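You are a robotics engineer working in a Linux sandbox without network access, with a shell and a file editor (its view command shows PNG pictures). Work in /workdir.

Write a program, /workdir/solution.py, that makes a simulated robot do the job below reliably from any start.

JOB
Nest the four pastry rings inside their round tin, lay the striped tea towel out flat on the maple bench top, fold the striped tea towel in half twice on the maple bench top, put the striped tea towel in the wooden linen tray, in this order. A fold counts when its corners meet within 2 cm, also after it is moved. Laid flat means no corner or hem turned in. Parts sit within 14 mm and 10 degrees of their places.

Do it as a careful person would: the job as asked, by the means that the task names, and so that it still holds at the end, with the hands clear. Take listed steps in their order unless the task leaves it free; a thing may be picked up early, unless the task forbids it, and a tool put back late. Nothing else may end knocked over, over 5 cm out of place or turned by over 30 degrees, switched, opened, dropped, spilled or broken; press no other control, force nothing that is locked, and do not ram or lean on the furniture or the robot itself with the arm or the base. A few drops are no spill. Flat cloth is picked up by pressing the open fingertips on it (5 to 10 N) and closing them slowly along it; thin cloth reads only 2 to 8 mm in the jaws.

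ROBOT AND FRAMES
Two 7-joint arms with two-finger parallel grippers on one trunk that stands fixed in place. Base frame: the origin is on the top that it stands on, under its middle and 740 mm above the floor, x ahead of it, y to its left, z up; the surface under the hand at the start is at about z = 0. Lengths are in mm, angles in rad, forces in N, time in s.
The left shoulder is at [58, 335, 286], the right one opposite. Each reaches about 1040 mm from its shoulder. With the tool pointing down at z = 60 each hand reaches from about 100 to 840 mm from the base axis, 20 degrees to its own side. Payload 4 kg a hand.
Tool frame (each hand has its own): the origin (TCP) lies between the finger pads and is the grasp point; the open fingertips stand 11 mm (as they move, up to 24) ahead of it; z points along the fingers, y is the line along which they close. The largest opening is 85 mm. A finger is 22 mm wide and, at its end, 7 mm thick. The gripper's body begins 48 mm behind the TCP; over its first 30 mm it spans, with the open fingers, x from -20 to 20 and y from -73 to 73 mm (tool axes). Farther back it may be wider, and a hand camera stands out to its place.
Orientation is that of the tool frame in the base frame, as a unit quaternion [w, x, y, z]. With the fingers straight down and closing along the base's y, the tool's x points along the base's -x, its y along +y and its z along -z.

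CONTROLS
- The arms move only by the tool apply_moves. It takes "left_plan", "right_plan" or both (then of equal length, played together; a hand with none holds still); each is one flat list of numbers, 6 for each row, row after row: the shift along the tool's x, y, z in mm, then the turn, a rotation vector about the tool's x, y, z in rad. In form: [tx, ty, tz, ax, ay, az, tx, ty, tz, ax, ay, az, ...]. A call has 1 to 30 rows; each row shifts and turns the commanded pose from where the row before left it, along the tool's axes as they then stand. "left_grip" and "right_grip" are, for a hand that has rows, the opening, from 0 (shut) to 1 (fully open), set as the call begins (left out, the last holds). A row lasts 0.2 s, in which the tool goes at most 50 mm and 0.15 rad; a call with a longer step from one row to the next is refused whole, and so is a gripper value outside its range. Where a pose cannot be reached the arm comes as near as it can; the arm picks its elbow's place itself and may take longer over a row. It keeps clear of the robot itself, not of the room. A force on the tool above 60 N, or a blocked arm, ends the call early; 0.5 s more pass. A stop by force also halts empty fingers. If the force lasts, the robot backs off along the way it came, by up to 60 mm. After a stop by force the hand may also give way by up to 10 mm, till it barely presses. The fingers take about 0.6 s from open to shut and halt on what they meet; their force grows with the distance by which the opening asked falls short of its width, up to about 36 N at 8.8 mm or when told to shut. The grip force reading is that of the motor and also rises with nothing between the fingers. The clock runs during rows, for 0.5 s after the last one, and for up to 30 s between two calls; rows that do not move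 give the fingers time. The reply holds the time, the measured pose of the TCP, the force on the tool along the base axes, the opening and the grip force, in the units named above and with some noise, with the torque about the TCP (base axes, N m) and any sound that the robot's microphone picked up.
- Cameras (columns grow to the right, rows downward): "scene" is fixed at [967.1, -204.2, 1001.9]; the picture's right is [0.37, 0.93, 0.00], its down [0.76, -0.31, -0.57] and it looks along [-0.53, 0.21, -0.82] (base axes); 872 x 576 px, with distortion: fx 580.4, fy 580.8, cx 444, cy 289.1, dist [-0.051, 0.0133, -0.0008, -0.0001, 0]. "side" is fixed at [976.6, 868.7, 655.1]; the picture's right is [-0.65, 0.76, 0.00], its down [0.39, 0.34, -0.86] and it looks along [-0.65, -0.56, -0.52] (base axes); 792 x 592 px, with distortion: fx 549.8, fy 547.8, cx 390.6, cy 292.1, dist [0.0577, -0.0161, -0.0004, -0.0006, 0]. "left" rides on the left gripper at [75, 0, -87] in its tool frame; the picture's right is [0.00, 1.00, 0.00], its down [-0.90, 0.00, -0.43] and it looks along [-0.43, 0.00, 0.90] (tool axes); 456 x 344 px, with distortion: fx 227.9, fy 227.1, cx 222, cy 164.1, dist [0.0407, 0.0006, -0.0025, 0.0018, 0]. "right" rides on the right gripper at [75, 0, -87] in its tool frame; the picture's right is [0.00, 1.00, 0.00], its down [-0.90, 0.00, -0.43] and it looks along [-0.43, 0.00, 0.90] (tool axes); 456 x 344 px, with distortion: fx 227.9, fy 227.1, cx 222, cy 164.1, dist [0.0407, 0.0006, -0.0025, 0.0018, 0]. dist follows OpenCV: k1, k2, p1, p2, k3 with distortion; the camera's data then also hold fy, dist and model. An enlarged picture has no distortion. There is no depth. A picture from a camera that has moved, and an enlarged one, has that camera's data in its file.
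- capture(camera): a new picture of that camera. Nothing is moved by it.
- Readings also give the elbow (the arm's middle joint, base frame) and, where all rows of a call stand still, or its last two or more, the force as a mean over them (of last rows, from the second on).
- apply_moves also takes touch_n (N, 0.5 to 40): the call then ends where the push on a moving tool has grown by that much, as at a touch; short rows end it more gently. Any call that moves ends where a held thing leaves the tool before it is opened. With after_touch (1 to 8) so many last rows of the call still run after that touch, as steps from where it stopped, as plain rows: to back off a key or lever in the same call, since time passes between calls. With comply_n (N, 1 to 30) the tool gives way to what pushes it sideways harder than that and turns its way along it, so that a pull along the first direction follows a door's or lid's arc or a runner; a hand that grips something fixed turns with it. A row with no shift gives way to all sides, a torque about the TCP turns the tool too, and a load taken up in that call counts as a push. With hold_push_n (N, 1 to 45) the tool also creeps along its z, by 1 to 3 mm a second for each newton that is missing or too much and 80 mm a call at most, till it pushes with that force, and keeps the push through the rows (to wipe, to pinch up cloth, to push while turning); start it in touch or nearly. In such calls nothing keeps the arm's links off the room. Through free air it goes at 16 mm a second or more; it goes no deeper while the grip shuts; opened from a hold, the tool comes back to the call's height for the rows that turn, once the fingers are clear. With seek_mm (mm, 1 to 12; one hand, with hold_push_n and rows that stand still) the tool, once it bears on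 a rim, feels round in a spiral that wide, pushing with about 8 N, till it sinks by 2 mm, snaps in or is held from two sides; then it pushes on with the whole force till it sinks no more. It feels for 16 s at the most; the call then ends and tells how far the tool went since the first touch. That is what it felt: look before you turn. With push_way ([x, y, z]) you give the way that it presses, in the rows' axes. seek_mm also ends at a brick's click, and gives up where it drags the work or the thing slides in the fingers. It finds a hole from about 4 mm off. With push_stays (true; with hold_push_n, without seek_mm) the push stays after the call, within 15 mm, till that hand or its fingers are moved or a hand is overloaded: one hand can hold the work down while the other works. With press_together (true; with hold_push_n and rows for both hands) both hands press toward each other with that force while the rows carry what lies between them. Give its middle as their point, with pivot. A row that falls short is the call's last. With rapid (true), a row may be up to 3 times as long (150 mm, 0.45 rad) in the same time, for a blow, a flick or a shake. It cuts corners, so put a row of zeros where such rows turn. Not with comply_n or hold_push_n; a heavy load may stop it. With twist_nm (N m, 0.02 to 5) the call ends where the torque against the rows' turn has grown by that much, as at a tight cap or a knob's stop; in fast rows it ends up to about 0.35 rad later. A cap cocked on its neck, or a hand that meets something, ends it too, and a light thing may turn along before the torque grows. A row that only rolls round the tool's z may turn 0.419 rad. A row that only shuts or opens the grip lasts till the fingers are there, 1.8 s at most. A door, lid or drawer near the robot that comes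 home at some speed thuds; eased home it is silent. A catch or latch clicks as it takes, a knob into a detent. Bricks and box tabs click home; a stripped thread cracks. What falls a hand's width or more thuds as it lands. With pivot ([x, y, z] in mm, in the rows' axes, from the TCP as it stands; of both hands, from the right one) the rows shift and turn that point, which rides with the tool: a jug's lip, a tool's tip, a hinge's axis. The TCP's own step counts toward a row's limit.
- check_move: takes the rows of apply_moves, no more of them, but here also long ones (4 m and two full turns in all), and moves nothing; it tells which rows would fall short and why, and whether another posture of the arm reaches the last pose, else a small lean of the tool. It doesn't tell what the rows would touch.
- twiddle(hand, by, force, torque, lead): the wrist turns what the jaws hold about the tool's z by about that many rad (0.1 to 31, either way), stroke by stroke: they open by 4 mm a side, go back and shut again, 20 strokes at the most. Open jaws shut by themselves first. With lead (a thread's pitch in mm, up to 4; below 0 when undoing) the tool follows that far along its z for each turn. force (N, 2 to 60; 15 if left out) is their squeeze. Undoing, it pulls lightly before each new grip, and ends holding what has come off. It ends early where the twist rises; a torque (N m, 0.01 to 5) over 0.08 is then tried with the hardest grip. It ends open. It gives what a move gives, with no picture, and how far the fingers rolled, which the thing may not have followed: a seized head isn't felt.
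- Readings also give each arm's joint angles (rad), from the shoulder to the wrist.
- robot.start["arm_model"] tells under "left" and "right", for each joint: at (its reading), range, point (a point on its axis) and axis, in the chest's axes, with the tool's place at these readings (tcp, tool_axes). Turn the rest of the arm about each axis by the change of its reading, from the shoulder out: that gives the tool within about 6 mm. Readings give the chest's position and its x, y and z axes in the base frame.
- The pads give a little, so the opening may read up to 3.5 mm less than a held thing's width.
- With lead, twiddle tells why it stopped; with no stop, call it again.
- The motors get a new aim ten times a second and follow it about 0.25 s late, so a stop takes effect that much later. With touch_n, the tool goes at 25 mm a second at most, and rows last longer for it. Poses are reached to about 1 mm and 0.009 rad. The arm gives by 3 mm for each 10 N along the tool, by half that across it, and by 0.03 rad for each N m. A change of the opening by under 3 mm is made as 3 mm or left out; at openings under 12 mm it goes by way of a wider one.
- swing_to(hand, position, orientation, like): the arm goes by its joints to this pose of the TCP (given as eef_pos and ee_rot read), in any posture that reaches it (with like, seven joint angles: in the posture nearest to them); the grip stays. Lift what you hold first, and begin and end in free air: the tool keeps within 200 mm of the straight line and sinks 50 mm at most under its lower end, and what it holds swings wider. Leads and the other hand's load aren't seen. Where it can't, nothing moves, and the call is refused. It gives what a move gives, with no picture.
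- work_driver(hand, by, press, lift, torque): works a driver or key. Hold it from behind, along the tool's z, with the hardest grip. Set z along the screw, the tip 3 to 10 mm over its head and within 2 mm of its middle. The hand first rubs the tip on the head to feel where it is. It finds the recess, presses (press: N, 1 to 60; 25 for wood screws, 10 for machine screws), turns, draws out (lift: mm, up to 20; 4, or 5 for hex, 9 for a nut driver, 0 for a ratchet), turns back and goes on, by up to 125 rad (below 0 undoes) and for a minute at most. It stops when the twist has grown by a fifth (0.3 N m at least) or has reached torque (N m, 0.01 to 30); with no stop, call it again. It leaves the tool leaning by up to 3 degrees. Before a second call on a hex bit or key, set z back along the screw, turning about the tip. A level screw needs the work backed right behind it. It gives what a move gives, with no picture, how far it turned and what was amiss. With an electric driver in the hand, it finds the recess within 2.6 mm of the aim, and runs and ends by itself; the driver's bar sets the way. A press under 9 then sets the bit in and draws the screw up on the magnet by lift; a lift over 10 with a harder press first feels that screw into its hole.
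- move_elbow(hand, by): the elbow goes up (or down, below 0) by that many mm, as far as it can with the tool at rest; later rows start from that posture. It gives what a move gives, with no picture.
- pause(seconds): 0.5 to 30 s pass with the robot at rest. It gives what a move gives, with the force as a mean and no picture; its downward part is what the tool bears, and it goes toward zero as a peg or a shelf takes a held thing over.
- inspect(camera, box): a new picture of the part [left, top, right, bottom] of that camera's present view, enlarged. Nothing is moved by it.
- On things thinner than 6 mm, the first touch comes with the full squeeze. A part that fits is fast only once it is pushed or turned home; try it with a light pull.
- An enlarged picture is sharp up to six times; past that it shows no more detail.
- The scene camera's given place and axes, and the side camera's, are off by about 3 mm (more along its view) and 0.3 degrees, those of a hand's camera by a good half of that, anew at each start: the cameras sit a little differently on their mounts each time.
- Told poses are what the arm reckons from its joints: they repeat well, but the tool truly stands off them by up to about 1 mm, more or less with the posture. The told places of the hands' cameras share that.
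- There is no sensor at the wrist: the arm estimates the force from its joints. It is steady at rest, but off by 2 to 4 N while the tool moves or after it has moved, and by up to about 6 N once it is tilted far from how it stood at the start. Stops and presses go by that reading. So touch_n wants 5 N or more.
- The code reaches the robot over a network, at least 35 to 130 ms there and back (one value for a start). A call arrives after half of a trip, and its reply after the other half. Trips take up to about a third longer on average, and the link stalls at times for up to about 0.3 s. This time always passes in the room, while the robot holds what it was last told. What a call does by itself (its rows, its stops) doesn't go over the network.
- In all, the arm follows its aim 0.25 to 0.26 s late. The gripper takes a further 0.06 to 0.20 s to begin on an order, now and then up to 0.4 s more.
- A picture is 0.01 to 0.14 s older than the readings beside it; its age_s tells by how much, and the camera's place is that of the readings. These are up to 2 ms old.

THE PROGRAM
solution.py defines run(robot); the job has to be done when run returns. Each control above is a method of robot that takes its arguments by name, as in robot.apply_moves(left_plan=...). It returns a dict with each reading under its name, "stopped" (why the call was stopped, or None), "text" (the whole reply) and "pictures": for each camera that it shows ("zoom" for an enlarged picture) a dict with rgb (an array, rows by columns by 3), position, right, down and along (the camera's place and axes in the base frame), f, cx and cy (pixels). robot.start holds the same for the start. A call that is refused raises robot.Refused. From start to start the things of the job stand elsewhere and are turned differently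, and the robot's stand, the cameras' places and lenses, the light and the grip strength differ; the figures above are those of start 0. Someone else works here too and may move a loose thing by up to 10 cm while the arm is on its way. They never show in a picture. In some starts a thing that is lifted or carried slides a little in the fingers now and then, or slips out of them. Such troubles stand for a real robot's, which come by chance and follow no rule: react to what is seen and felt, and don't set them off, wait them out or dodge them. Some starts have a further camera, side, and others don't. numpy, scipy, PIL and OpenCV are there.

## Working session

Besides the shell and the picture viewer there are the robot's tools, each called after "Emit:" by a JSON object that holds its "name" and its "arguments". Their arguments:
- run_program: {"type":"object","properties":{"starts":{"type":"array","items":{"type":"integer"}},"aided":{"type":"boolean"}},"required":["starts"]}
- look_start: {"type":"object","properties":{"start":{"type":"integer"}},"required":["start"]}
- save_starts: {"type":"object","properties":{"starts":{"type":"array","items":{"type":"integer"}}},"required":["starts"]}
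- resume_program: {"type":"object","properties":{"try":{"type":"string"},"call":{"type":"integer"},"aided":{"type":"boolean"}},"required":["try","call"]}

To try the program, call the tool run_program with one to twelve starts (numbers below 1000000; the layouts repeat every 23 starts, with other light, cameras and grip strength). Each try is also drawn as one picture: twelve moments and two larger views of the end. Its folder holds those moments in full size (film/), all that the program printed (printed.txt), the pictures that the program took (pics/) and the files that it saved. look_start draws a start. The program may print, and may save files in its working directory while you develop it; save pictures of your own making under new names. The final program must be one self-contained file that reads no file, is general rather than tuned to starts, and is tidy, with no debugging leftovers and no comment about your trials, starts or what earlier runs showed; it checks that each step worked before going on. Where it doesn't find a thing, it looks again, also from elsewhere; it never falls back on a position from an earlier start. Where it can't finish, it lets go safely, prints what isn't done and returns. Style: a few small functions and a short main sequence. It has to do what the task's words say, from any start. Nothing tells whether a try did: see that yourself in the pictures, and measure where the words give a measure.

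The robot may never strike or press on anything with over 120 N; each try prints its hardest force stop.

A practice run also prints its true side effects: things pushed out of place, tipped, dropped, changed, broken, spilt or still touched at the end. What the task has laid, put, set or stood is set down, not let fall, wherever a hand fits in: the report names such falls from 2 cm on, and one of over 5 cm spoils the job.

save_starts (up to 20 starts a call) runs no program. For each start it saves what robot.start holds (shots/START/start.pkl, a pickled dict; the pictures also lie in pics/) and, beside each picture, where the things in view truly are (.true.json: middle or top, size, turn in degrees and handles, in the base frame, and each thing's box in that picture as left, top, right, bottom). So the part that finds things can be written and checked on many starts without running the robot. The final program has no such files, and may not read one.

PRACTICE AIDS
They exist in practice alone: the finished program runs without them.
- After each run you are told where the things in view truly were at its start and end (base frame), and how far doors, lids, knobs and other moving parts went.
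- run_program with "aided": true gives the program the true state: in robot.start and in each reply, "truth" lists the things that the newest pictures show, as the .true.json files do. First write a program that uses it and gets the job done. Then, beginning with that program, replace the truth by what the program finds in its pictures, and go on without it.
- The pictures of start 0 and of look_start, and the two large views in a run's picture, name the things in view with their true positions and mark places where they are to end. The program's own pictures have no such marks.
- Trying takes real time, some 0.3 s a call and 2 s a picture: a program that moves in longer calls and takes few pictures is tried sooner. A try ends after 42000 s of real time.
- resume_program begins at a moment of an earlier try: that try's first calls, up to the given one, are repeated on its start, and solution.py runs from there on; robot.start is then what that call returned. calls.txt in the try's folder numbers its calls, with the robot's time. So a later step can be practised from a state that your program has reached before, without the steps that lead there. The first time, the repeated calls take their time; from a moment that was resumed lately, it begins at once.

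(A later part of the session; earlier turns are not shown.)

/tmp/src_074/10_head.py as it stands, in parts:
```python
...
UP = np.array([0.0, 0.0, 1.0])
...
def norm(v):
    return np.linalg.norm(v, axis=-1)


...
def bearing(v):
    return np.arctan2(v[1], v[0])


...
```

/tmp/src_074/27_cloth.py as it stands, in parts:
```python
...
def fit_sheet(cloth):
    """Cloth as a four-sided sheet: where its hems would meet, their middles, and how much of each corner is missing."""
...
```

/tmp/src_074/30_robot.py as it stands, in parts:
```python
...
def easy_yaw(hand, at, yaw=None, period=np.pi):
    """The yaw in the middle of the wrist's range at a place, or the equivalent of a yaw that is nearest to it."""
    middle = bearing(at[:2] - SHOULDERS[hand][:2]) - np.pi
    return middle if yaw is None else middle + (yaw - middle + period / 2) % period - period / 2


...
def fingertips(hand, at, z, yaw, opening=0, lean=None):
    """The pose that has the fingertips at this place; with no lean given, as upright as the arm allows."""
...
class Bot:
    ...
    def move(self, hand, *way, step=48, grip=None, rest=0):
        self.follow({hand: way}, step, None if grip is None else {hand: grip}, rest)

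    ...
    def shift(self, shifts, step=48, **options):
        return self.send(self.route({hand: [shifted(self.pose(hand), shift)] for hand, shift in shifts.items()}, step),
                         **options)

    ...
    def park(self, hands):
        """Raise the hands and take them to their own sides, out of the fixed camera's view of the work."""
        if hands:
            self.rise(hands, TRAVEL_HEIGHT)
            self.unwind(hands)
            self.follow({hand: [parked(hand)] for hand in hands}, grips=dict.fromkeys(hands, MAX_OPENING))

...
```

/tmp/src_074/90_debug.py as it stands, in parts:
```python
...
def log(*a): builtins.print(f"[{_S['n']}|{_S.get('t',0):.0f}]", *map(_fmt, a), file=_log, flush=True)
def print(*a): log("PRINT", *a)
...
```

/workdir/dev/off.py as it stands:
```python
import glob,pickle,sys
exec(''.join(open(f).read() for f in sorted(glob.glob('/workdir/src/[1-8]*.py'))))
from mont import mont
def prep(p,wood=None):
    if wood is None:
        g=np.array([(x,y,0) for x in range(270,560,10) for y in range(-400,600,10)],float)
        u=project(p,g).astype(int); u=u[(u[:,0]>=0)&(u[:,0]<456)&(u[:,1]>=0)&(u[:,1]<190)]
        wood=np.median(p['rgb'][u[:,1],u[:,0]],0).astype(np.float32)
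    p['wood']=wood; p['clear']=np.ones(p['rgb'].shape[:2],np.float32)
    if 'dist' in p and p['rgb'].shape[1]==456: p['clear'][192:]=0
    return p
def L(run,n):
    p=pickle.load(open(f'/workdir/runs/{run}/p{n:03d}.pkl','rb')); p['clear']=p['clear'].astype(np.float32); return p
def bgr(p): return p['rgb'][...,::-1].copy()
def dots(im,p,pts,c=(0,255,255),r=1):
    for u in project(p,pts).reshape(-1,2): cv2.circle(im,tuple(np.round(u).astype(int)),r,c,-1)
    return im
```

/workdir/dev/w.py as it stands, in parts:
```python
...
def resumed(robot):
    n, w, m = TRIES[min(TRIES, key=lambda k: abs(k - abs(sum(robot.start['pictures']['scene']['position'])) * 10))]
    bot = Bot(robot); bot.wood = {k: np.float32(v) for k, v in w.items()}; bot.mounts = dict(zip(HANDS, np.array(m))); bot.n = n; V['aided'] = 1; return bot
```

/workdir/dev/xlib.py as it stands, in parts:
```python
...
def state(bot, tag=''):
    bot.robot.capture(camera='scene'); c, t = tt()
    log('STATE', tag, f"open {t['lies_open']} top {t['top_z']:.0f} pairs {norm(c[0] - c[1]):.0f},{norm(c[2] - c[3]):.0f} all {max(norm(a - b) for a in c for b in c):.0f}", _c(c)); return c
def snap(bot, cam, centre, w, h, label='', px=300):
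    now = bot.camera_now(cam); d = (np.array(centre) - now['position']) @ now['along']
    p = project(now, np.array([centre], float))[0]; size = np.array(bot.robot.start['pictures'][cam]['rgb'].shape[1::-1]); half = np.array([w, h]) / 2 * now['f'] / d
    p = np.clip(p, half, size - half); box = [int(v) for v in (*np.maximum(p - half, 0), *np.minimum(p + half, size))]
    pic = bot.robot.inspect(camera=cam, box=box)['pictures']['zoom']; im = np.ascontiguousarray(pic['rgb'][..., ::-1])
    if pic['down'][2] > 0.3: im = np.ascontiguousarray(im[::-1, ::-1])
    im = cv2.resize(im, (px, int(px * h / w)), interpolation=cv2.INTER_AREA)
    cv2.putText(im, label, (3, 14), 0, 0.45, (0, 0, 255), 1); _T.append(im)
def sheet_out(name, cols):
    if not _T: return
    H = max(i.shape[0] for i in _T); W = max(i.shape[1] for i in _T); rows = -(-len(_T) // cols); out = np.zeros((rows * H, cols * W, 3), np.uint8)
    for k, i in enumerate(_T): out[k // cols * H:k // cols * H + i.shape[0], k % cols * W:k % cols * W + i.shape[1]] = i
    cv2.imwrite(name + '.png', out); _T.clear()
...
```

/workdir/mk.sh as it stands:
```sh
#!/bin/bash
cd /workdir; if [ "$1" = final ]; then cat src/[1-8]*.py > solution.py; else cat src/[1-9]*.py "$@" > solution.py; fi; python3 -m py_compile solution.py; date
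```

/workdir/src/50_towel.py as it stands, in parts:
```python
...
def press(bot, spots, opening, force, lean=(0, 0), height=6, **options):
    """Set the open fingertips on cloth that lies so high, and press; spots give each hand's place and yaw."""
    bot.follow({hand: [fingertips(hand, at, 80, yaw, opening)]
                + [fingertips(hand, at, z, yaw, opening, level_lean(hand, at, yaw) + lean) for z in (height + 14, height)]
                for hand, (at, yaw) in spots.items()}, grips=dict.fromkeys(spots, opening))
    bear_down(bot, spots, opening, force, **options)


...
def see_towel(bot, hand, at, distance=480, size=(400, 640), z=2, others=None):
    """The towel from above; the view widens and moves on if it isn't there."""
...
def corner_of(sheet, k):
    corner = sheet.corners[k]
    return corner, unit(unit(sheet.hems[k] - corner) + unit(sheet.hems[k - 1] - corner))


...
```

```bash
cd /workdir; cat src/27_cloth.py src/45_tray.py; cat dev/q7.py dev/hooks.py dev/g2.py; cat dev/wood2.py
```

```text
Cloth = namedtuple("Cloth", "plan mask outline")
Sheet = namedtuple("Sheet", "cloth corners hems missing")  # from the far left corner and the left hem on, anticlockwise


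def find_cloth(picture, z):
    plan = Plan([picture], (110, -620), (BENCH_FRONT, 560), z, 1.5)
    mask = towel_mask(plan)
    if mask.sum() * plan.step ** 2 < 4000:
        return None
    contour = max(cv2.findContours(mask.astype(np.uint8), cv2.RETR_EXTERNAL, cv2.CHAIN_APPROX_NONE)[0], key=len)[:, 0]
    return Cloth(plan, mask, plan.points[contour[:, 1], contour[:, 0]])


def cloth_area(cloth):
    return cloth.mask.sum() * cloth.plan.step ** 2


def cloth_near(cloth, at, radius):
    points = cloth.plan.points[cloth.mask]
    return points[norm(points - at) < radius]


def cloth_tip(cloth, score):
    """The outline's point with the highest score, and the direction from it into the cloth."""
    tip = cloth.outline[np.argmax(score)]
    return tip, unit(cloth_near(cloth, tip, 60).mean(0) - tip)


def free_corner(cloth, y):
    """The point of a heap, in easy reach of the left hand, that sticks out farthest and is most like a square corner."""
    filled = cv2.filter2D(cloth.mask.astype(np.float32), -1, disc(30 / cloth.plan.step).astype(np.float32))
    share = cloth.plan.read(filled, cloth.outline) / disc(30 / cloth.plan.step).sum()
    awkward = (np.abs(norm(cloth.outline - SHOULDERS["left"][:2]) - 480) > 240) | (cloth.outline[:, 0] > BENCH_FRONT - 4)
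    awkward |= np.abs(cloth.outline[:, 1] - y) > TOWEL_LONG / 2 + 40
    out = norm(cloth.outline - cloth.plan.points[cloth.mask].mean(0))
    return cloth_tip(cloth, out - 300 * np.abs(share - 0.25) - 200 * awkward)


def hem_line(outline, a, b, first, last):
    """A point on, and the direction of, the outline along the given stretch of the way from a to b."""
    along, aside = ((outline - a) @ np.array([unit(b - a), across(unit(b - a))]).T).T
    points = outline[(along > first) & (along < last) & (np.abs(aside) < 50)]
    if len(points) < 8:
        return a, unit(b - a)
    line = cv2.fitLine(points.astype(np.float32), cv2.DIST_L1, 0, 0.01, 0.01).ravel().astype(float)
    return line[2:], line[:2]


def crossing(one, other):
    return one[0] + one[1] * ((other[0] - one[0]) @ across(other[1])) / (one[1] @ across(other[1]) + 1e-9)


def fit_sheet(cloth):
    """Cloth as a four-sided sheet: where its hems would meet, their middles, and how much of each corner is missing."""
    outline = cloth.outline
    angle = (np.radians(cv2.minAreaRect(outline.astype(np.float32))[2]) + np.pi / 4) % (np.pi / 2) - np.pi / 4
    corners = [outline[np.argmax(outline @ heading(angle + np.pi / 4 + k * np.pi / 2))] for k in range(4)]
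    for _ in range(2):
        corners = [crossing(*(hem_line(outline, a, b, 25, 0.45 * norm(b - a)) for b in (corners[k - 1], corners[k - 3])))
                   for k, a in enumerate(corners)]
    hems = [crossing(hem_line(outline, a, b, 0.35 * norm(b - a), 0.65 * norm(b - a)), ((a + b) / 2, across(unit(b - a))))
            for a, b in zip(corners, corners[1:] + corners)]
    return Sheet(cloth, np.array(corners), np.array(hems), np.array([norm(outline - at).min() for at in corners]))


def side_lengths(sheet):
    return norm(sheet.corners - sheet.hems) + norm(np.roll(sheet.corners, -1, 0) - sheet.hems)


def raggedness(sheet):
    """How far the cloth's outline strays from the sheet's hems, inward or outward."""
    hems = np.stack([sheet.corners, sheet.hems], 1).reshape(-1, 2).astype(np.float32)
    return max(abs(cv2.pointPolygonTest(hems, point, True)) for point in sheet.cloth.outline.tolist())


def stripe_direction(cloth, at, radius):
    """The way the stripes run around a place."""
    blue = cv2.GaussianBlur(cloth.plan.masks["blue"].astype(np.float32), (0, 0), 2)
    slopes = np.stack(np.gradient(blue), -1)[norm(cloth.plan.points - at) < radius]
    return np.linalg.eigh(slopes.T @ slopes)[1][:, 0]


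def first_stripe(cloth, hem, inward):
    """How far in from a point on a long hem the first whole stripe runs."""
    steps = np.arange(22, 110, 0.5)
    strip = hem + steps[:, None, None] * inward + np.arange(-12, 13, 3)[:, None] * across(inward)
    labels, count = ndimage.label(cloth.plan.read(cloth.plan.masks["blue"], strip).mean(1) > 0.5)
    return steps[labels == 1].mean() if count else np.inf




# ---------------------------------------------------------------- the tray

TRAY_WALL = 8
EASY_Y = 105  # where across the bench both hands work best together
ROOM = TOWEL_LONG / 2 + np.array([38, 22, 50])  # wanted from the flat towel's middle to the tray, board and tin


def look_down(bot, hand, at, distance, size, others=()):
    """A picture of a stretch of the bench from above, with the other hands named taken out of the way."""
    tips = tips_of(view_pose(at_height(at, 0), distance, -np.pi))
    bot.rise([hand, *others], TRAVEL_HEIGHT)
    bot.unwind([hand, *others])
    ways = {other: [parked(other)] for other in others}
    bot.follow({**ways, hand: [fingertips(hand, tips, tips[2], -np.pi)]}, grips={hand: MAX_OPENING}, rest=1)
    return bot.look(hand, at_height(rect_outline(Rect(np.asarray(at, float)[:2], 0, size)), 10))


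def measure_wooden(bot, hand, finder, places):
    """The tray or the board, by a hand's camera."""
    for place in places:
        found = finder([look_down(bot, hand, place, 520, (460, 560))])
        if found:
            return found
    raise Trouble("the tray or the board is nowhere to be seen")


def measure_tray(bot):
    tray = measure_wooden(bot, "right", find_tray, [(380, -290), (380, -150), (420, -420)])
    return tray._replace(angle=(tray.angle + np.pi / 2) % np.pi - np.pi / 2)


def slide_tray(bot, tray, shift):
    """Take the tray by the middle of its left wall and slide it over the bench."""
    wall = tray.at + rect_axes(tray)[1] * (TRAY_SIZE[1] - TRAY_WALL) / 2
    nearest = norm(np.linspace(wall, wall + shift, 8) - SHOULDERS["right"][:2]).min()
    lean = 1.1 * least_lean(nearest, TRAY_HEIGHT) * rect_axes(tray)[0]
    bot.move("right", fingertips("right", wall, 90, tray.angle - np.pi, 30),
             fingertips("right", wall, TRAY_HEIGHT + 8, tray.angle - np.pi, 30, lean), grip=30)
    if bot.feel("right", -22 * UP, 5):
        raise Trouble("the fingers met the tray's rim")
    bot.grip({"right": 0})
    held = TRAY_WALL - 4 < bot.opening("right") < TRAY_WALL + 3
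    if held:
        bot.shift({"right": at_height(shift, 0)}, 15)
    bot.grip({"right": 24})
    bot.rise(["right"], TRAVEL_HEIGHT)
    if not held:
        raise Trouble("the fingers did not get hold of the tray")


def side_toward_towel(rect, sign):
    outline = rect_outline(rect)
    return sign * np.max(sign * outline[outline[:, 0] > BENCH_FRONT - TOWEL_SHORT - 30, 1])


class Bench:
    """The free stretch of the bench beside the tray, and how far the tray was slid to widen it."""

    def __init__(self, bot):
        self.bot, self.slid, self.middle, self.tray_aside, self.has_room = bot, np.zeros(2), EASY_Y, None, False

    @property
    def folding_y(self):
        return np.clip(EASY_Y, self.middle - 95, self.middle + 95)

    def move_tray(self, tray, shift):
        slide_tray(self.bot, tray, shift)
        moved = measure_tray(self.bot)
        self.slid = self.slid + (shift if norm(moved.at - tray.at - shift) > 25 else moved.at - tray.at)
        return moved

    def plan_room(self):
        """Find a place for the tray that leaves room for the flat towel."""
        tin = survey_rings(self.bot, "red").tin
        board = measure_wooden(self.bot, "left", find_board, [(420, 440), (420, 300), (420, 560)])
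        tray = measure_tray(self.bot)
        high = min(side_toward_towel(board, -1) - ROOM[1], tin[1] - TIN_DIAMETER / 2 - ROOM[2])
        spare = high - side_toward_towel(tray, 1) - ROOM[0]
        self.middle, self.tray_aside = high - max(spare, 0) / 2, tray.at
        if spare < -8:
            self.tray_aside = tray.at + (max(135 - rect_corners(tray)[:, 0].min(), 0), spare)
        return tray

    def slide_tray_to(self, tray, place, slack):
        for _ in range(3):
            if norm(place - tray.at) < slack:
                return tray
            try:
                tray = self.move_tray(tray, place - tray.at)
            except Trouble:
                tray = measure_tray(self.bot)
        raise Trouble("the tray would not slide")

    def make_room(self):
        tray = self.plan_room() if self.tray_aside is None else measure_tray(self.bot)
        self.slide_tray_to(tray, self.tray_aside, 12)
        self.has_room = True

    def bring_tray(self):
        """Slide the tray beside the folded towel, where both hands can work in it."""
        self.has_room, tray = False, measure_tray(self.bot)
        y = min(self.folding_y, EASY_Y) - 335 + TRAY_SIZE[0] / 2 * min(np.sin(tray.angle), 0)
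        return self.slide_tray_to(tray, np.array([400, y]), 20)

    def restore(self):
        for _ in range(3):
            if norm(self.slid) < 10:
                return
            with suppress(Trouble):
                self.move_tray(measure_tray(self.bot), -self.slid)
        raise Trouble("the tray is not back in its place")



PATIENCE = 900
for _n in ('turn_to_edge', 'take_overhang', 'withdraw', 'nudge', 'take_up_again', 'lay_anew'): _step(_n)
_trace('top_shortfall', 0); _trace('stripe_inset', 0); _trace('edge_places', 0)
_fmt0 = _fmt
def _fmt(v): return '' if isinstance(v, (Sheet, Cloth, Bench)) else _fmt0(v)
_nudge = nudge
def nudge(bot, sheet, shift, turn): log('NUDGE', shift, np.degrees(turn)); _nudge(bot, sheet, shift, turn)
_mf = move_folded
def move_folded(bot, *a):
    _mf(bot, *a)
    if _S.get('truth'): state(bot, f"held w{bot.opening('left')},{bot.opening('right')}")
_to = take_overhang
def take_overhang(bot, *a): _to(bot, *a); log('GRIP', bot.opening('left'), bot.opening('right'))

V = {}
_find_cloth = find_cloth
def find_cloth(picture, z):
    cl = _find_cloth(picture, z)
    try:
        c, t = tt(); s = fit_sheet(cl)
        gap = max(norm(a - b) for a in c for b in c)
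        log('SEEN', f"open {t['lies_open']} top {t['top_z']:.0f} area {cloth_area(cl) / TOWEL_LONG / TOWEL_SHORT:.2f} miss {_c(s.missing)} len {_c(side_lengths(s))} pairs {norm(c[0] - c[1]):.0f},{norm(c[2] - c[3]):.0f} all {gap:.0f}", 'T', _c(c), 'S', _c(s.corners))
    except Exception as e: log('SEEN ?', repr(e))
    return cl
_sal = shut_and_lift
def shut_and_lift(bot, hands, kind):
    n = _S['n']; r = _sal(bot, hands, kind)
    log('PINCH', *[f"{h[0]}{bot.opening(h)}/{bot.readings[h + '_grasp_force']:.0f}" for h in hands], 'jam' * ((_S['n'] - n - 2) // 2))
    return r
def _step(name):
    f = globals()[name]
    def g(*a, **k):
        log('STEP', name + (str(a[2]) if name == 'smooth_corner' else a[1][0].upper() if name == 'trail' else '')); r = f(*a, **k)
        if name == 'stretch': log('span', r)
        if name == 'spread_towel': log('STAGE flat')
        if name == 'nest_rings': log('STAGE room')
        if name == 'lay_in_tray': log('STAGE tray', [o['centre'] for o in _S.get('truth', []) if 'centre' in o and ('towel' in o['name'] or 'tray' in o['name'])])
        return r
    globals()[name] = g
for _n in ('nest_rings', 'spread_towel', 'trail', 'take_long_hem', 'lay_inward', 'lay_outward', 'draw_into_place', 'smooth_corner', 'fold_across', 'fold_along', 'move_folded', 'slide_tray', 'slide_cloth', 'stretch', 'set_cloth_down', 'lay_in_tray'): _step(_n)
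_trace('measure_wooden', lambda a: 'linen tray' if a[1] == 'right' else 'drying')

def scene_shot(bot, at, tag, w=260, h=200): snap(bot, 'scene', np.array(at, float), w, h, tag, 400)
_follow = Bot.follow
def _follow2(s, ways, step=48, grips=None, rest=0):
    _follow(s, ways, step, grips, rest)
    if V.get('film'):
        at = (tips_of(s.pose('left')) + tips_of(s.pose('right'))) / 2; at[2] /= 2
        scene_shot(s, at, str(_S['n']), 440, 330); state(s, f"w{s.opening('left')},{s.opening('right')}")
Bot.follow = _follow2
_mf = move_folded
def move_folded(bot, *a):
    scene_shot(bot, (540, 105, 0), 'gripped', 360, 270); V['film'] = 1; _mf(bot, *a)
_sit = see_in_tray
def see_in_tray(bot): V['film'] = 0; return _sit(bot)
_ep = edge_places
def edge_places(bot, *a):
    r = _ep(bot, *a); scene_shot(bot, (520, 105, 0), 'edge', 400, 300); return r
def _run(robot):
    bot = resumed(robot); bench = Bench(bot); bench.middle = 105
    try:
        if V['from'] == 1:
            sheet = fit_sheet(see_towel(bot, "left", (FLAT_X, 105), 480, (400, 340), 5)); stripe = stripe_inset(sheet)
            sheet = fold_along(bot, sheet, 105, stripe); scene_shot(bot, (360, 105, 10), 'folded', 360, 270)
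        else:
            stripe = 55.5; sheet = fit_sheet(see_towel(bot, "left", (360, 105), 350, (280, 360), 7))
        tray = bench.bring_tray(); lay_in_tray(bot, sheet, 105, tray, stripe); scene_shot(bot, (*tray.at, 20), 'end', 400, 300)
    except Trouble as t: print(t)
    finally: sheet_out('exp', 4)
V['from'] = 1
"""wood2.py run... -> dev/w.py with wood colours and mount errors of those tries, keyed by the scene camera"""
import sys,pickle,glob,re
T={}
for pat in sys.argv[1:]:
  for d in glob.glob(f'/workdir/runs/{pat}*'):
    w={}
    for f in sorted(glob.glob(d+'/p*.pkl')):
        p=pickle.load(open(f,'rb')); w.setdefault(p['camera'],[round(float(v),1) for v in p['wood']])
        if p['camera']=='scene': key=int(abs(sum(p['position']))*10)
        if len(w)==3: break
    m=[eval(re.findall(r'\[[^\[]*\]$',l.strip())[0]) for l in open(d+'/log.txt') if '< mount_error' in l]
    T[key]=(int(d.split('start')[1]),w,m)
open('/workdir/dev/w.py','w').write(f"""TRIES = {T}
def resumed(robot):
    n, w, m = TRIES[min(TRIES, key=lambda k: abs(k - abs(sum(robot.start['pictures']['scene']['position'])) * 10))]
    bot = Bot(robot); bot.wood = {{k: np.float32(v) for k, v in w.items()}}; bot.mounts = dict(zip(HANDS, np.array(m))); bot.n = n; V['aided'] = 1; return bot
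""")
print(sorted(T))
```

```bash
cd /workdir; python3 dev/wood2.py 074_; for s in 154 160 161; do echo == $s; grep -n -B8 -A3 "Beginning again.*left the tool\|Beginning again.*commanded" runs/074_start$s/log.txt | cut -c1-260; done
```

```text
[13158, 13913, 14623, 16296, 16765, 16948, 18507, 19432, 21899, 22458, 25615, 27409]
== 154
== 160
216-[171|214]    mv r[351,2,27] F[-1,0,-1] w9.2/0.1 j[1.3,0.8,0.7] 1
217-[172|219]    mv r[351,2,27] F[-1,0,-1] w2.0/9.7 j[1.3,0.8,0.7] 1
218-[173|220]    mv r[352,2,45] F[-2,0,-3] w2.0/9.3 j[1.3,0.8,0.7] 1
219-[173|220] PINCH r2.0/9 
220-[173|220] STEP lay_inward
221-[173|220] STEP stretch
222-[174|222]    mv l[419,291,354] F[0,1,0] w2.5/21.6 j[0.3,0.1,0.2] r[418,-60,354] F[-1,0,-1] w1.5/9.5 j[1.2,0.4,0.8] 7
223-[175|224]    mv l[420,321,354] F[-1,0,0] w2.5/21.5 j[0.2,0.1,0.2] r[419,-89,354] F[-1,1,-2] w0.0/0.1 j[1.1,0.3,0.8] 12 stopped in row 10 (right hand): the held thing left the tool; the commanded pose is now the measured one
224:[175|224] PRINT Beginning again with the towel: stopped in row 10 (right hand): the held thing left the tool; the commanded pose is now the measured one
225-[175|224] STEP take_up_again
226-[175|224] STEP spread_towel
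227-[176|227]    mv r[399,-440,330] F[0,1,-1] w85.2/0.0 j[0.3,0.1,0.8] 8
== 161
```

```bash
cd /workdir; python3 dev/sum9.py 074; python3 dev/sum8.py 074; cat dev/xlib.py; ls runs/074_start153 | head -30
```

```text
074 152 |152 t420 H I (0,4,5,0 a0.91) D (2,18,3,1) + O (1,3,2,1 a0.80) D (4,2,3,6) F1@319 F2 T =489
074 153 !ng again: the fingers did not get hold |188 t442 H I (3,6,4,2 a0.91) + O (0,14,3,0 a0.79) D (5,6,3,6) F1@350 F2 T n =532
074 154 !ng again: the fingers did not get hold !commanded pose is now the measured one |204 t482 H I (1,8,1,7 a0.91) D (0,3,1,8) F1@328 ! corners of the first fold do not meet |386 t310 t328 t484 H I (0,2,10,3 a0.93) D (5,2,12,2) + O (0,1,11,1 a0.72) D (11,4,12,2) s2 (10,3,10,1) t479 H I (2,7,9,1) D (8,6,8,2) F1@788 F2 T =962
074 155 |176 t415 H I (1,6,10,2 a0.84) D (2,3,12,1 a0.91) + O (0,0,3,10 a0.80) D (4,2,3,18) s3 (4,3,3,18) t449 H I (0,6,14,2 a0.85) D (3,7,2,4 a0.87) + O (1,2,4,0 a0.79) D (8,6,3,23) s3 (4,3,3,17 a0.93) D (6,5,4,30) t484 H I (3,27,5,3 a0.94) D (4,28,1,2) + O (0,28,3,3 a0.78) D (3,31,4,2) t484 H I (6,27,3,2) D (7,28,4,1) + O !, fold it twice and put it in the tray =928
074 156 |166 t411 H I (0,8,13,7 a0.88) D (1,1,15,6 a0.93) + O (1,2,2,1 a0.78) D (3,3,4,6) F1@330 F2 T =509
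074 157 !ng again: the fingers did not get hold |158 t447 H I (0,4,1,2 a0.94) D (2,3,0,5) F1@272 F2 T n =455
074 158 |147 t472 H I (1,3,4,4) D (1,6,4,3) F1@272 F2 T =452
074 159 !ng again: the fingers did not get hold |178 t412 H I (0,9,2,0 a0.90) D (2,3,1,1) F1@283 F2 T =459
074 160 |144 t435 H I !commanded pose is now the measured one |224 t481 H I (0,9,8,3 a0.91) D (0,3,6,1) + O (0,3,3,1 a0.74) D (1,4,4,3) F1@393 F2 T =569
074 161 !commanded pose is now the measured one |180 t458 H I (1,2,13,0 a0.48) t386 H I (6,12,7,1 a0.84) + O (0,4,5,0 a0.76) D (5,5,6,3) F1@438 F2 T =610
074 162 |177 t392 H I (13,9,5,12 a0.56) t338 t444 H I (18,10,8,1 a0.89) D (34,21,8,0) t482 H I (0,6,10,4 a0.94) D (6,5,10,6) + O (0,6,11,0 a0.70) D (11,5,1,4) s0 (5,6,1,4) F1@673 ! corners of the first fold do not meet |732 t263 t249 t263 t258 t255 t262 t293 t294 !, fold it twice and put it in the tray =1160
074 163 |182 t447 H I (0,7,1,3 a0.89) D (0,5,1,6) + O (0,3,4,1 a0.77) D (7,5,7,9) F1@402 F2 T =591

152 F1 (upper-lower) far v,u,z [9,-1,-4] near [-3,-7,-2] miss [2,1,2,6] len [335,237,335,232] | GRIP 2.70 3.10 
    F2     v [3,-1,1,2] u [9,1,-1,2] z [1,0,8,3] 3D 13 2D 10 miss [2,1,4,5] len [164,239,167,240] | top_s 3.13 
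    turn_t v [4,0,0,4] u [7,-3,3,1] z [4,0,21,10] 3D 22 2D 11 miss [0,3,0,1] len [199,165,201,169] | GRIP 5.70 4.80 
    held   v [4,-3,3,5] u [13,-4,4,6] z [16,0,14,16] 3D 24 2D 18 w5.2,4.4 
    move_f v [7,-3,3,8] u [13,-3,3,6] z [15,0,21,17] 3D 24 2D 18 miss [2,2,3,4] len [230,166,234,170] | top_s 6.38 | STAGE [[400.00,-235.00,9.00],[398.00,-230.00,15.00]] 
153 F1 (upper-lower) far v,u,z [-2,-6,-4] near [3,-10,-2] miss [0,1,3,3] len [335,239,335,237] | GRIP 2.30 2.70 
    F2     v [6,8,-8,9] u [12,3,-3,4] z [2,0,21,3] 3D 27 2D 20 miss [3,2,3,2] len [165,232,163,237] | top_s 7.02 
    turn_t v [2,6,-6,4] u [7,-2,2,0] z [0,0,21,4] 3D 24 2D 12 miss [0,2,0,0] len [200,164,201,164] | GRIP 10.50 4.40 
    held   v [2,2,-2,4] u [6,0,0,0] z [4,0,0,5] 3D 8 2D 7 w9.7,4.4 
    move_f v [6,5,-5,7] u [5,3,-3,0] z [3,0,19,4] 3D 23 2D 14 miss [3,5,4,3] len [241,166,236,166] | top_s 11.27 | NUDGE [6.0, 7.3] -2.67 
    nudge  v [7,6,-6,7] u [5,3,-3,0] z [2,0,18,4] 3D 22 2D 15 miss [2,3,5,5] len [239,166,238,166] | top_s 11.52 | STAGE [[404.00,-244.00,9.00],[400.00,-242.00,15.00]] 
154 F1 (upper-lower) far v,u,z [-8,1,-1] near [26,-31,-22] miss [1,6,15,6] len [322,243,345,234] | PRINT towel: the corners of the first fold do not meet 
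154 F1 (upper-lower) far v,u,z [-8,-7,-1] near [13,-8,-2] miss [2,2,6,2] len [336,233,338,238] | GRIP 2.40 2.40 
    F2     v [-8,2,-2,11] u [9,1,-1,5] z [3,1,6,0] 3D 20 2D 19 miss [1,4,3,2] len [166,241,168,236] | top_s 9.56 
    turn_t v [-10,2,-2,11] u [11,-1,1,7] z [8,0,14,6] 3D 21 2D 21 miss [0,2,5,4] len [201,170,211,173] | GRIP 4.80 4.40 
    held   v [-10,0,0,8] u [10,-2,2,8] z [0,0,4,12] 3D 22 2D 18 w4.4,4.0 
    move_f v [-4,2,-2,15] u [7,2,-2,3] z [2,0,4,2] 3D 20 2D 20 miss [2,2,1,4] len [228,166,238,175] | top_s 15.56 | STAGE [[399.00,-231.00,10.00],[402.00,-232.00,15.00]] 
156 F1 (upper-lower) far v,u,z [0,-2,-3] near [0,-9,-2] miss [1,0,2,5] len [335,237,334,235] | GRIP 2.90 3.50 
    F2     v [1,2,-2,4] u [7,-1,1,3] z [2,0,14,5] 3D 15 2D 8 miss [2,0,3,4] len [167,231,170,237] | top_s 4.50 
    turn_t v [2,2,-2,4] u [6,-4,4,3] z [2,0,15,7] 3D 17 2D 10 miss [0,2,1,0] len [201,166,203,165] | GRIP 6.70 4.50 
    held   v [1,-1,1,4] u [6,-3,3,4] z [6,0,8,9] 3D 12 2D 9 w6.1,4.5 
    move_f v [5,1,-1,8] u [4,-1,1,1] z [1,0,13,5] 3D 14 2D 9 miss [4,1,1,5] len [232,166,226,173] | top_s 8.50 | STAGE [[399.00,-233.00,9.00],[398.00,-230.00,15.00]] 
157 F1 (upper-lower) far v,u,z [6,-3,-3] near [-3,-8,-3] miss [1,0,2,6] len [336,238,338,238] | GRIP 2.30 2.90 
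    F2     v [6,4,-4,-3] u [8,1,-1,11] z [3,0,17,3] 3D 20 2D 14 miss [2,5,2,5] len [169,239,165,239] | top_s 4.11 
    turn_t v [8,4,-4,0] u [6,-3,3,6] z [2,0,19,2] 3D 22 2D 12 miss [0,2,6,1] len [198,170,205,167] | GRIP 6.40 4.40 
    held   v [5,2,-2,-1] u [3,-2,2,7] z [6,0,1,3] 3D 10 2D 9 w4.8,4.0 
    move_f v [6,1,-1,2] u [5,1,-1,5] z [3,0,12,4] 3D 13 2D 9 miss [2,2,1,3] len [226,166,229,168] | top_s 4.61 | NUDGE [8.9, -5.5] 1.77 
    nudge  v [6,1,-1,2] u [4,2,-2,5] z [3,0,12,4] 3D 13 2D 9 miss [2,2,0,3] len [229,166,229,169] | top_s 5.11 | STAGE [[405.00,-257.00,9.00],[402.00,-253.00,15.00]] 
158 F1 (upper-lower) far v,u,z [0,-2,-2] near [6,-7,-8] miss [2,2,4,3] len [332,238,337,235] | GRIP 2.90 3.60 
    F2     v [-1,4,-4,6] u [6,0,0,3] z [1,0,13,10] 3D 15 2D 10 miss [4,0,1,3] len [167,236,168,236] | top_s 7.47 
    turn_t v [-1,3,-3,5] u [6,-4,4,7] z [4,0,18,14] 3D 21 2D 11 miss [1,2,1,0] len [199,167,201,168] | GRIP 7.30 4.40 
    held   v [2,-1,1,8] u [10,-5,5,6] z [10,0,10,16] 3D 21 2D 15 w6.0,4.4 
    move_f v [3,1,-1,8] u [8,-3,3,5] z [11,0,19,20] 3D 23 2D 12 miss [4,2,1,4] len [234,162,230,171] | top_s 9.72 | STAGE [[396.00,-271.00,9.00],[398.00,-261.00,15.00]] 
159 F1 (upper-lower) far v,u,z [2,-5,0] near [1,-7,-5] miss [1,1,0,3] len [337,234,332,234] | GRIP 2.90 2.90 
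    F2     v [3,4,-4,-3] u [7,1,-1,7] z [4,0,9,5] 3D 12 2D 10 miss [3,2,2,2] len [168,234,165,235] | top_s 6.08 
    turn_t v [4,4,-4,-1] u [8,-2,2,7] z [7,0,16,7] 3D 19 2D 11 miss [0,2,0,0] len [200,167,198,162] | GRIP 6.10 4.50 
    held   v [4,2,-2,0] u [4,-2,2,6] z [5,0,1,4] 3D 8 2D 7 w4.5,4.5 
    move_f v [4,2,-2,2] u [6,2,-2,4] z [5,0,11,6] 3D 12 2D 10 miss [3,2,1,1] len [231,163,231,164] | top_s 5.08 | STAGE [[398.00,-265.00,9.00],[399.00,-263.00,15.00]] 
160 F1 (upper-lower) far v,u,z [7,-4,-4] near [-4,-13,-4] miss [4,1,2,8] len [332,239,336,234] | GRIP 3.50 2.80 
    F2     v [-2,-7,7,10] u [12,1,-1,5] z [3,0,9,0] 3D 17 2D 17 miss [3,9,7,5] len [170,236,172,240] | top_s 3.51 
    turn_t v [0,-6,6,10] u [10,-1,1,1] z [1,3,16,0] 3D 18 2D 15 miss [1,3,9,0] len [207,168,206,174] | GRIP 5.20 4.00 
    held   v [-3,-5,5,3] u [10,0,0,-4] z [8,0,12,5] 3D 16 2D 14 w4.8,4.0 
    move_f v [0,-5,5,8] u [10,1,-1,8] z [2,0,13,0] 3D 17 2D 15 miss [3,2,6,5] len [234,171,232,170] | top_s 5.26 | STAGE [[400.00,-228.00,10.00],[396.00,-231.00,15.00]] 
161 F1 (upper-lower) far v,u,z [-4,-4,-1] near [7,-13,1] miss [1,2,10,5] len [337,239,334,239] | GRIP 2.30 2.30 
    F2     v [1,7,-7,3] u [11,-1,1,13] z [0,1,9,2] 3D 17 2D 16 miss [4,1,5,5] len [166,239,167,243] | top_s 10.46 
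    turn_t v [-1,6,-6,3] u [3,-2,2,12] z [0,10,16,8] 3D 17 2D 14 miss [1,4,2,1] len [201,165,203,166] | GRIP 9.20 4.00 
    held   v [-6,6,-6,0] u [-2,-4,4,10] z [0,8,6,13] 3D 19 2D 15 w8.9,4.0 
    move_f v [2,6,-6,7] u [6,1,-1,7] z [0,0,9,6] 3D 15 2D 15 miss [5,3,1,4] len [235,165,229,168] | top_s 12.71 | STAGE [[392.00,-240.00,9.00],[395.00,-233.00,15.00]] 
162 F1 (upper-lower) far v,u,z [1,-3,-2] near [11,7,-27] miss [0,21,4,4] len [332,233,336,236] | PRINT towel: the corners of the first fold do not meet | PRINT towel flat, fold it twice and put it in the tray 
163 F1 (upper-lower) far v,u,z [9,-2,-1] near [-3,-7,-1] miss [2,2,3,6] len [336,238,336,235] | GRIP 2.40 3.20 
    F2     v [-3,-4,4,-3] u [8,1,-1,3] z [1,0,8,7] 3D 13 2D 11 miss [5,2,10,3] len [165,239,171,238] | top_s 1.90 
    turn_t v [-3,-4,4,-3] u [4,-1,1,5] z [0,3,19,14] 3D 20 2D 8 miss [1,3,1,1] len [203,166,201,174] | GRIP 6.40 4.30 
    held   v [-6,-4,4,0] u [4,0,0,2] z [4,0,10,5] 3D 13 2D 11 w4.8,4.1 
    move_f v [-1,-5,5,1] u [3,2,-2,-1] z [1,0,7,5] 3D 12 2D 10 miss [1,2,1,6] len [232,164,232,169] | top_s 2.40 | STAGE [[407.00,-233.00,10.00],[407.00,-234.00,15.00]] 

# ---- experiment helpers
_T = []
def tt():
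    t = _truth('tea towel') or {'own_corners': np.zeros((4, 3)), 'lies_open': 0, 'top_z': 0}; return np.array(t['own_corners']), t
def _c(a): return str(np.round(a).astype(int).tolist()).replace(' ', '')
def state(bot, tag=''):
    bot.robot.capture(camera='scene'); c, t = tt()
    log('STATE', tag, f"open {t['lies_open']} top {t['top_z']:.0f} pairs {norm(c[0] - c[1]):.0f},{norm(c[2] - c[3]):.0f} all {max(norm(a - b) for a in c for b in c):.0f}", _c(c)); return c
def snap(bot, cam, centre, w, h, label='', px=300):
    now = bot.camera_now(cam); d = (np.array(centre) - now['position']) @ now['along']
    p = project(now, np.array([centre], float))[0]; size = np.array(bot.robot.start['pictures'][cam]['rgb'].shape[1::-1]); half = np.array([w, h]) / 2 * now['f'] / d
    p = np.clip(p, half, size - half); box = [int(v) for v in (*np.maximum(p - half, 0), *np.minimum(p + half, size))]
    pic = bot.robot.inspect(camera=cam, box=box)['pictures']['zoom']; im = np.ascontiguousarray(pic['rgb'][..., ::-1])
    if pic['down'][2] > 0.3: im = np.ascontiguousarray(im[::-1, ::-1])
    im = cv2.resize(im, (px, int(px * h / w)), interpolation=cv2.INTER_AREA)
    cv2.putText(im, label, (3, 14), 0, 0.45, (0, 0, 255), 1); _T.append(im)
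def sheet_out(name, cols):
    if not _T: return
    H = max(i.shape[0] for i in _T); W = max(i.shape[1] for i in _T); rows = -(-len(_T) // cols); out = np.zeros((rows * H, cols * W, 3), np.uint8)
    for k, i in enumerate(_T): out[k // cols * H:k // cols * H + i.shape[0], k % cols * W:k % cols * W + i.shape[1]] = i
    cv2.imwrite(name + '.png', out); _T.clear()
def swing(bot, hand, pose):
    x, y, z, w = Rotation.from_matrix(pose.axes).as_quat().tolist()
    bot.readings = bot.robot.swing_to(hand=hand, position=pose.at.tolist(), orientation=[w, x, y, z])
def side_view(bot, x, y, z=75):
    s = 0.7071
    for ax in (np.array([[0, -s, -s], [-1, 0, 0], [0, s, -s]]).T, np.array([[0, -s, -s], [1, 0, 0], [0, s, -s]]).T):
        if np.linalg.det(ax) > 0: break
    bot.grip({'right': 85})
    swing(bot, 'right', Pose(np.array([x, y, 220.]), ax))
    p = bot.pose('right'); bot.send({'right': [Pose(p.at + (np.array([x, y, z]) - p.at) * t, p.axes) for t in np.linspace(0, 1, 6)]})
calls.txt
film
film.png
log.txt
p003.pkl
p005.pkl
p009.pkl
p011.pkl
p013.pkl
p025.pkl
p027.pkl
p029.pkl
p031.pkl
p033.pkl
p041.pkl
p043.pkl
p045.pkl
p047.pkl
p049.pkl
p055.pkl
p056.pkl
p067.pkl
p069.pkl
p071.pkl
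p073.pkl
p075.pkl
p081.pkl
p082.pkl
p093.pkl
p095.pkl
```

```bash
cd /workdir; cat > dev/g3.py <<'EOF'

def scene_shot(bot, at, tag, w=260, h=200): snap(bot, 'scene', np.array(at, float), w, h, tag, 400)
def corner_state(bot, tag, at):
    c = state(bot, tag); log('Z', tag, c[:, 2], 'D', max(norm(a - b) for a in c for b in c)); scene_shot(bot, (*at, 10), tag, 130, 100)
def pat(bot, at, yaw, opening, force, rows=5):
    press(bot, {'right': (at, easy_yaw('right', at, yaw))}, opening, force, height=22)
    state(bot, 'pressed')
    bot.shift({'right': 70 * UP}, 25)
def _run(robot):
    bot = resumed(robot)
    try:
        sheet = fit_sheet(see_towel(bot, "left", (360, 105), 350, (280, 360), 7))
        corner, inward = corner_of(sheet, 2); bot.park(['left'])
        corner_state(bot, 'before', corner)
        for inset, force in ((26, 8), (14, 8), (14, 25), (5, 8)):
            pat(bot, corner + inset * inward, bearing(inward) + np.pi / 2, 4, force)
            bot.move('right', fingertips('right', corner + (-60, -60), 120, -np.pi))
            corner_state(bot, f'pat {inset} {force}', corner)
    except Trouble as t: print(t)
    finally: sheet_out('exp', 3)
EOF
./mk.sh dev/xlib.py dev/hooks.py dev/w.py dev/q7.py dev/g3.py; sed -n '292,300p' runs/074_start153/calls.txt | cut -c1-150
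```

```text
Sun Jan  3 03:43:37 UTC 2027
292 409.1 s apply_moves
293 410.5 s apply_moves
294 412.6 s apply_moves
295 413.8 s apply_moves
296 422.0 s swing_to
297 428.5 s apply_moves
298 428.6 s inspect
299 430.2 s apply_moves
300 430.2 s inspect
```

Emit:
{"name": "resume_program", "arguments": {"try": "074_start153", "call": 298, "aided": true}}

```text
start 153: the program ran to its end; ended at 487 s after 41 calls; force stops 0; side effects: none; picture: runs/076_start153/film.png
truly, at the start (base frame, mm): shallow round tin middle [525.0, 498.0, 16.0], turned 116.0 degrees; red pastry ring middle [397.0, 450.0, 24.0], turned -90.0 degrees; yellow pastry ring middle [332.0, 372.0, 24.0], turned 5.0 degrees; green pastry ring middle [312.0, 448.0, 24.0], turned -90.0 degrees; blue pastry ring middle [338.0, 232.0, 14.0], turned 8.0 degrees; striped tea towel middle [360.0, 0.0, 21.0], its own corners [[359.0, 38.0, 1.0], [265.0, -87.0, 1.0], [388.0, -59.0, 20.0], [489.0, 133.0, 2.0]], 21% lying open; maple bench top top [182.0, 30.0, 0.0], turned 90.0 degrees; wooden linen tray top [348.0, -394.0, 6.0], turned 86.0 degrees; long drying board middle [402.0, 400.0, 5.0], turned 90.0 degrees
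truly, at the end (base frame, mm): shallow round tin middle [509.0, 469.0, 17.0], turned 115.0 degrees; red pastry ring middle [509.0, 469.0, 27.0], turned -7.0 degrees; yellow pastry ring middle [510.0, 468.0, 27.0], turned 51.0 degrees; green pastry ring middle [509.0, 469.0, 27.0], turned -98.0 degrees; blue pastry ring middle [509.0, 468.0, 27.0], turned 93.0 degrees; striped tea towel middle [353.0, 104.0, 4.0], its own corners [[282.0, -2.0, 16.0], [270.0, -5.0, 4.0], [273.0, -13.0, 3.0], [270.0, -3.0, 1.0]], 26% lying open; maple bench top top [182.0, 30.0, 0.0], turned 90.0 degrees; wooden linen tray top [348.0, -394.0, 6.0], turned 86.0 degrees; wooden linen tray middle [348.0, -394.0, 15.0], turned 86.0 degrees; long drying board middle [402.0, 400.0, 5.0], turned 90.0 degrees
truly, parts that move: cream bakery box right lid wing turns from 90 (shut) to 0 (open) degrees: 0 at the start, 0 to 0 on the way, 0 at the end; cream bakery box right back ear turns from 90 (shut) to 0 (open) degrees: 0 at the start, 0 to 0 on the way, 0 at the end; cream bakery box right side turns from 90 (shut) to 0 (open) degrees: 0 at the start, 0 to 0 on the way, 0 at the end; cream bakery box right front ear turns from 90 (shut) to 0 (open) degrees: -0 at the start, -0 to -0 on the way, -0 at the end
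```

```bash
cd /workdir; grep -v "^\[[0-9|]*\]    mv" runs/076_start153/log.txt | cut -c1-220
```

```text
[2|430] SEEN open 0.26 top 23 area 0.26 miss [2,2,3,3] len [165,233,163,237] pairs 25,9 all 27 T [[287,1,22],[270,-5,4],[273,-13,3],[271,-4,1]] S [[440,223],[275,223],[273,-10],[436,-14]]
[4|434] STATE before open 0.26 top 23 pairs 25,9 all 27 [[287,1,22],[270,-5,4],[273,-13,3],[271,-4,1]]
[4|434] Z before [22.0, 4.0, 3.0, 1.0] D 27.44
[10|443] STATE pressed open 0.26 top 23 pairs 8,9 all 11 [[279,-3,4],[271,-5,3],[273,-12,3],[271,-3,1]]
[13|448] STATE pat 26 8 open 0.26 top 23 pairs 20,9 all 22 [[283,-1,19],[270,-5,4],[273,-13,3],[271,-4,1]]
[13|448] Z pat 26 8 [19.0, 4.0, 3.0, 1.0] D 22.36
[18|456] STATE pressed open 0.26 top 23 pairs 11,9 all 12 [[281,-3,3],[270,-5,3],[273,-12,1],[270,-3,1]]
[21|461] STATE pat 14 8 open 0.26 top 23 pairs 19,11 all 21 [[283,-2,17],[270,-5,4],[273,-13,3],[270,-3,1]]
[21|461] Z pat 14 8 [17.0, 4.0, 3.0, 1.0] D 20.64
[26|469] STATE pressed open 0.26 top 23 pairs 12,10 all 13 [[282,-3,3],[270,-5,3],[273,-12,1],[270,-3,0]]
[29|474] STATE pat 14 25 open 0.26 top 23 pairs 19,11 all 21 [[283,-2,17],[270,-5,4],[273,-13,3],[270,-3,1]]
[29|474] Z pat 14 25 [17.0, 4.0, 3.0, 1.0] D 20.64
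[34|482] STATE pressed open 0.26 top 23 pairs 10,10 all 11 [[280,-4,3],[270,-5,2],[273,-12,1],[270,-3,0]]
[37|487] STATE pat 5 8 open 0.26 top 23 pairs 17,11 all 19 [[282,-2,16],[270,-5,4],[273,-13,3],[270,-3,1]]
[37|487] Z pat 5 8 [16.0, 4.0, 3.0, 1.0] D 19.26
[38|487] real 147.98
```

View /workdir/runs/076_start153/exp.png

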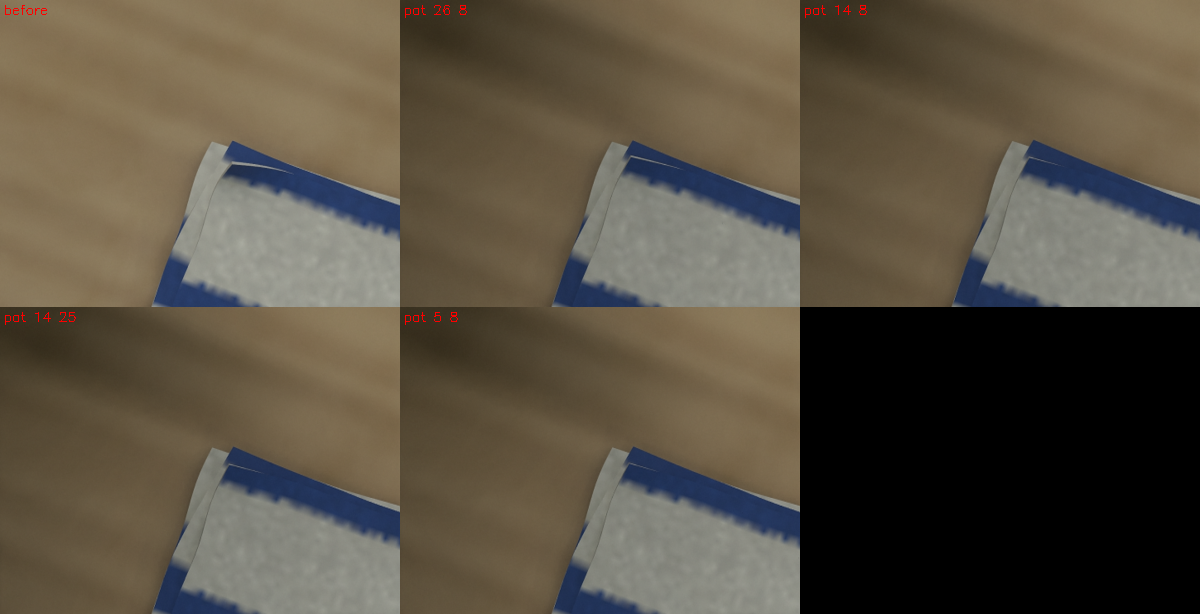

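```bash
cd /workdir; for s in 154 162; do grep -n "STEP fold_across" -A22 runs/074_start$s/log.txt | grep -v "   mv" | head -8 | cut -c1-250; grep -n "STAGE flat" -B2 runs/074_start$s/log.txt | cut -c1-250| head -3; done; cat dev/tm.py
```

```text
307:[238|328] STEP fold_across
318-[248|342] PINCH l2.4/21 r2.8/19 
326-[256|358] SEEN open 0.51 top 23 area 0.51 miss [1,6,15,6] len [322,243,345,234] pairs 8,46 all 346 T [[547,-4,1],[555,-3,2],[236,-13,23],[210,18,1]] S [[553,225],[231,231],[211,-11],[555,-9]]
327-[256|358] PRINT Beginning again with the towel: the corners of the first fold do not meet
328-[256|358] STEP take_up_again
--
618:[501|788] STEP fold_across
629-[511|803] PINCH l2.4/20 r2.4/18 
303-[237|328]    mv l[411,162,384] F[-1,1,-1] w85.2/0.0 j[0.3,0.2,-0.2] r[400,-440,329] F[0,-1,-1] w50.4/0.1 j[0.7,0.2,1.3] 12
304-[238|328] SEEN open 0.96 top 17 area 0.98 miss [0,3,1,8] len [334,466,326,465] pairs 459,463 all 579 T [[565,387,1],[551,-72,1],[220,-78,5],[229,385,6]] S [[563,386],[229,389],[226,-76],[552,-79]]
305:[238|328] STAGE flat
506:[417|673] STEP fold_across
517-[427|688] PINCH l2.4/15 r2.0/21 
525-[435|705] SEEN open 0.49 top 28 area 0.51 miss [0,21,4,4] len [332,233,336,236] pairs 30,4 all 334 T [[227,-5,1],[238,2,28],[560,-8,3],[561,-5,1]] S [[557,229],[225,227],[225,-5],[561,-7]]
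526-[435|705] PRINT Beginning again with the towel: the corners of the first fold do not meet
527-[435|705] STEP take_up_again
502-[416|673]    mv l[411,153,384] F[0,0,-1] w85.2/0.2 j[0.4,0.2,-0.1] r[400,-440,330] F[0,-1,1] w50.4/0.0 j[0.0,0.1,0.4] 9
503-[417|673] SEEN open 0.97 top 21 area 1.00 miss [5,6,1,4] len [340,473,328,475] pairs 461,470 all 575 T [[245,386,5],[244,-75,21],[569,-89,2],[578,381,2]] S [[578,387],[237,389],[240,-82],[568,-88]]
504:[417|673] STAGE flat
"""montage of logged pictures: tm.py out cols width run:n,n,n run:n ..."""
import sys,os; sys.path.insert(0,'/workdir/dev')
from off import *
def towel_truth(p):
    for o in p.get('truth') or []:
        if 'own_corners' in o: return np.array(o['own_corners'])
def show(run,n,w,mark=True):
    p=L(run,n); im=bgr(p); s=w/im.shape[1]
    im=cv2.resize(im,None,fx=s,fy=s,interpolation=cv2.INTER_AREA)
    c=towel_truth(p)
    if c is not None and mark:
        for i,u in enumerate(project(p,c)*s):
            u=tuple(np.clip(u,-999,2999).astype(int).tolist()); cv2.circle(im,u,2,(0,0,255),-1); cv2.putText(im,str(i),(u[0]+4,u[1]-4),0,0.45,(0,0,255),1)
    cv2.putText(im,f"{run.split('start')[1]}:{n}",(3,14),0,0.5,(0,255,255),1)
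    return im
if __name__=='__main__':
    out,cols,w=sys.argv[1],int(sys.argv[2]),int(sys.argv[3]); ims=[]
    for a in sys.argv[4:]:
        run,ns=a.split(':')
        if ns in('scene','left','right','all'):
            ns=[int(f[1:-4]) for f in sorted(os.listdir('/workdir/runs/'+run)) if f.endswith('.pkl') and int(f[1:-4])>5 and ns in('all',L(run,int(f[1:-4]))['camera'])]
        else: ns=[int(n) for n in ns.split(',')]
        ims+=[show(run,n,w) for n in ns]
    mont(ims,cols,'/workdir/v/'+out+'.png')
```

```bash
cd /workdir; python3 dev/tm.py out 2 640 074_start154:238,256 074_start162:417,435
```

```text
(no output)
```

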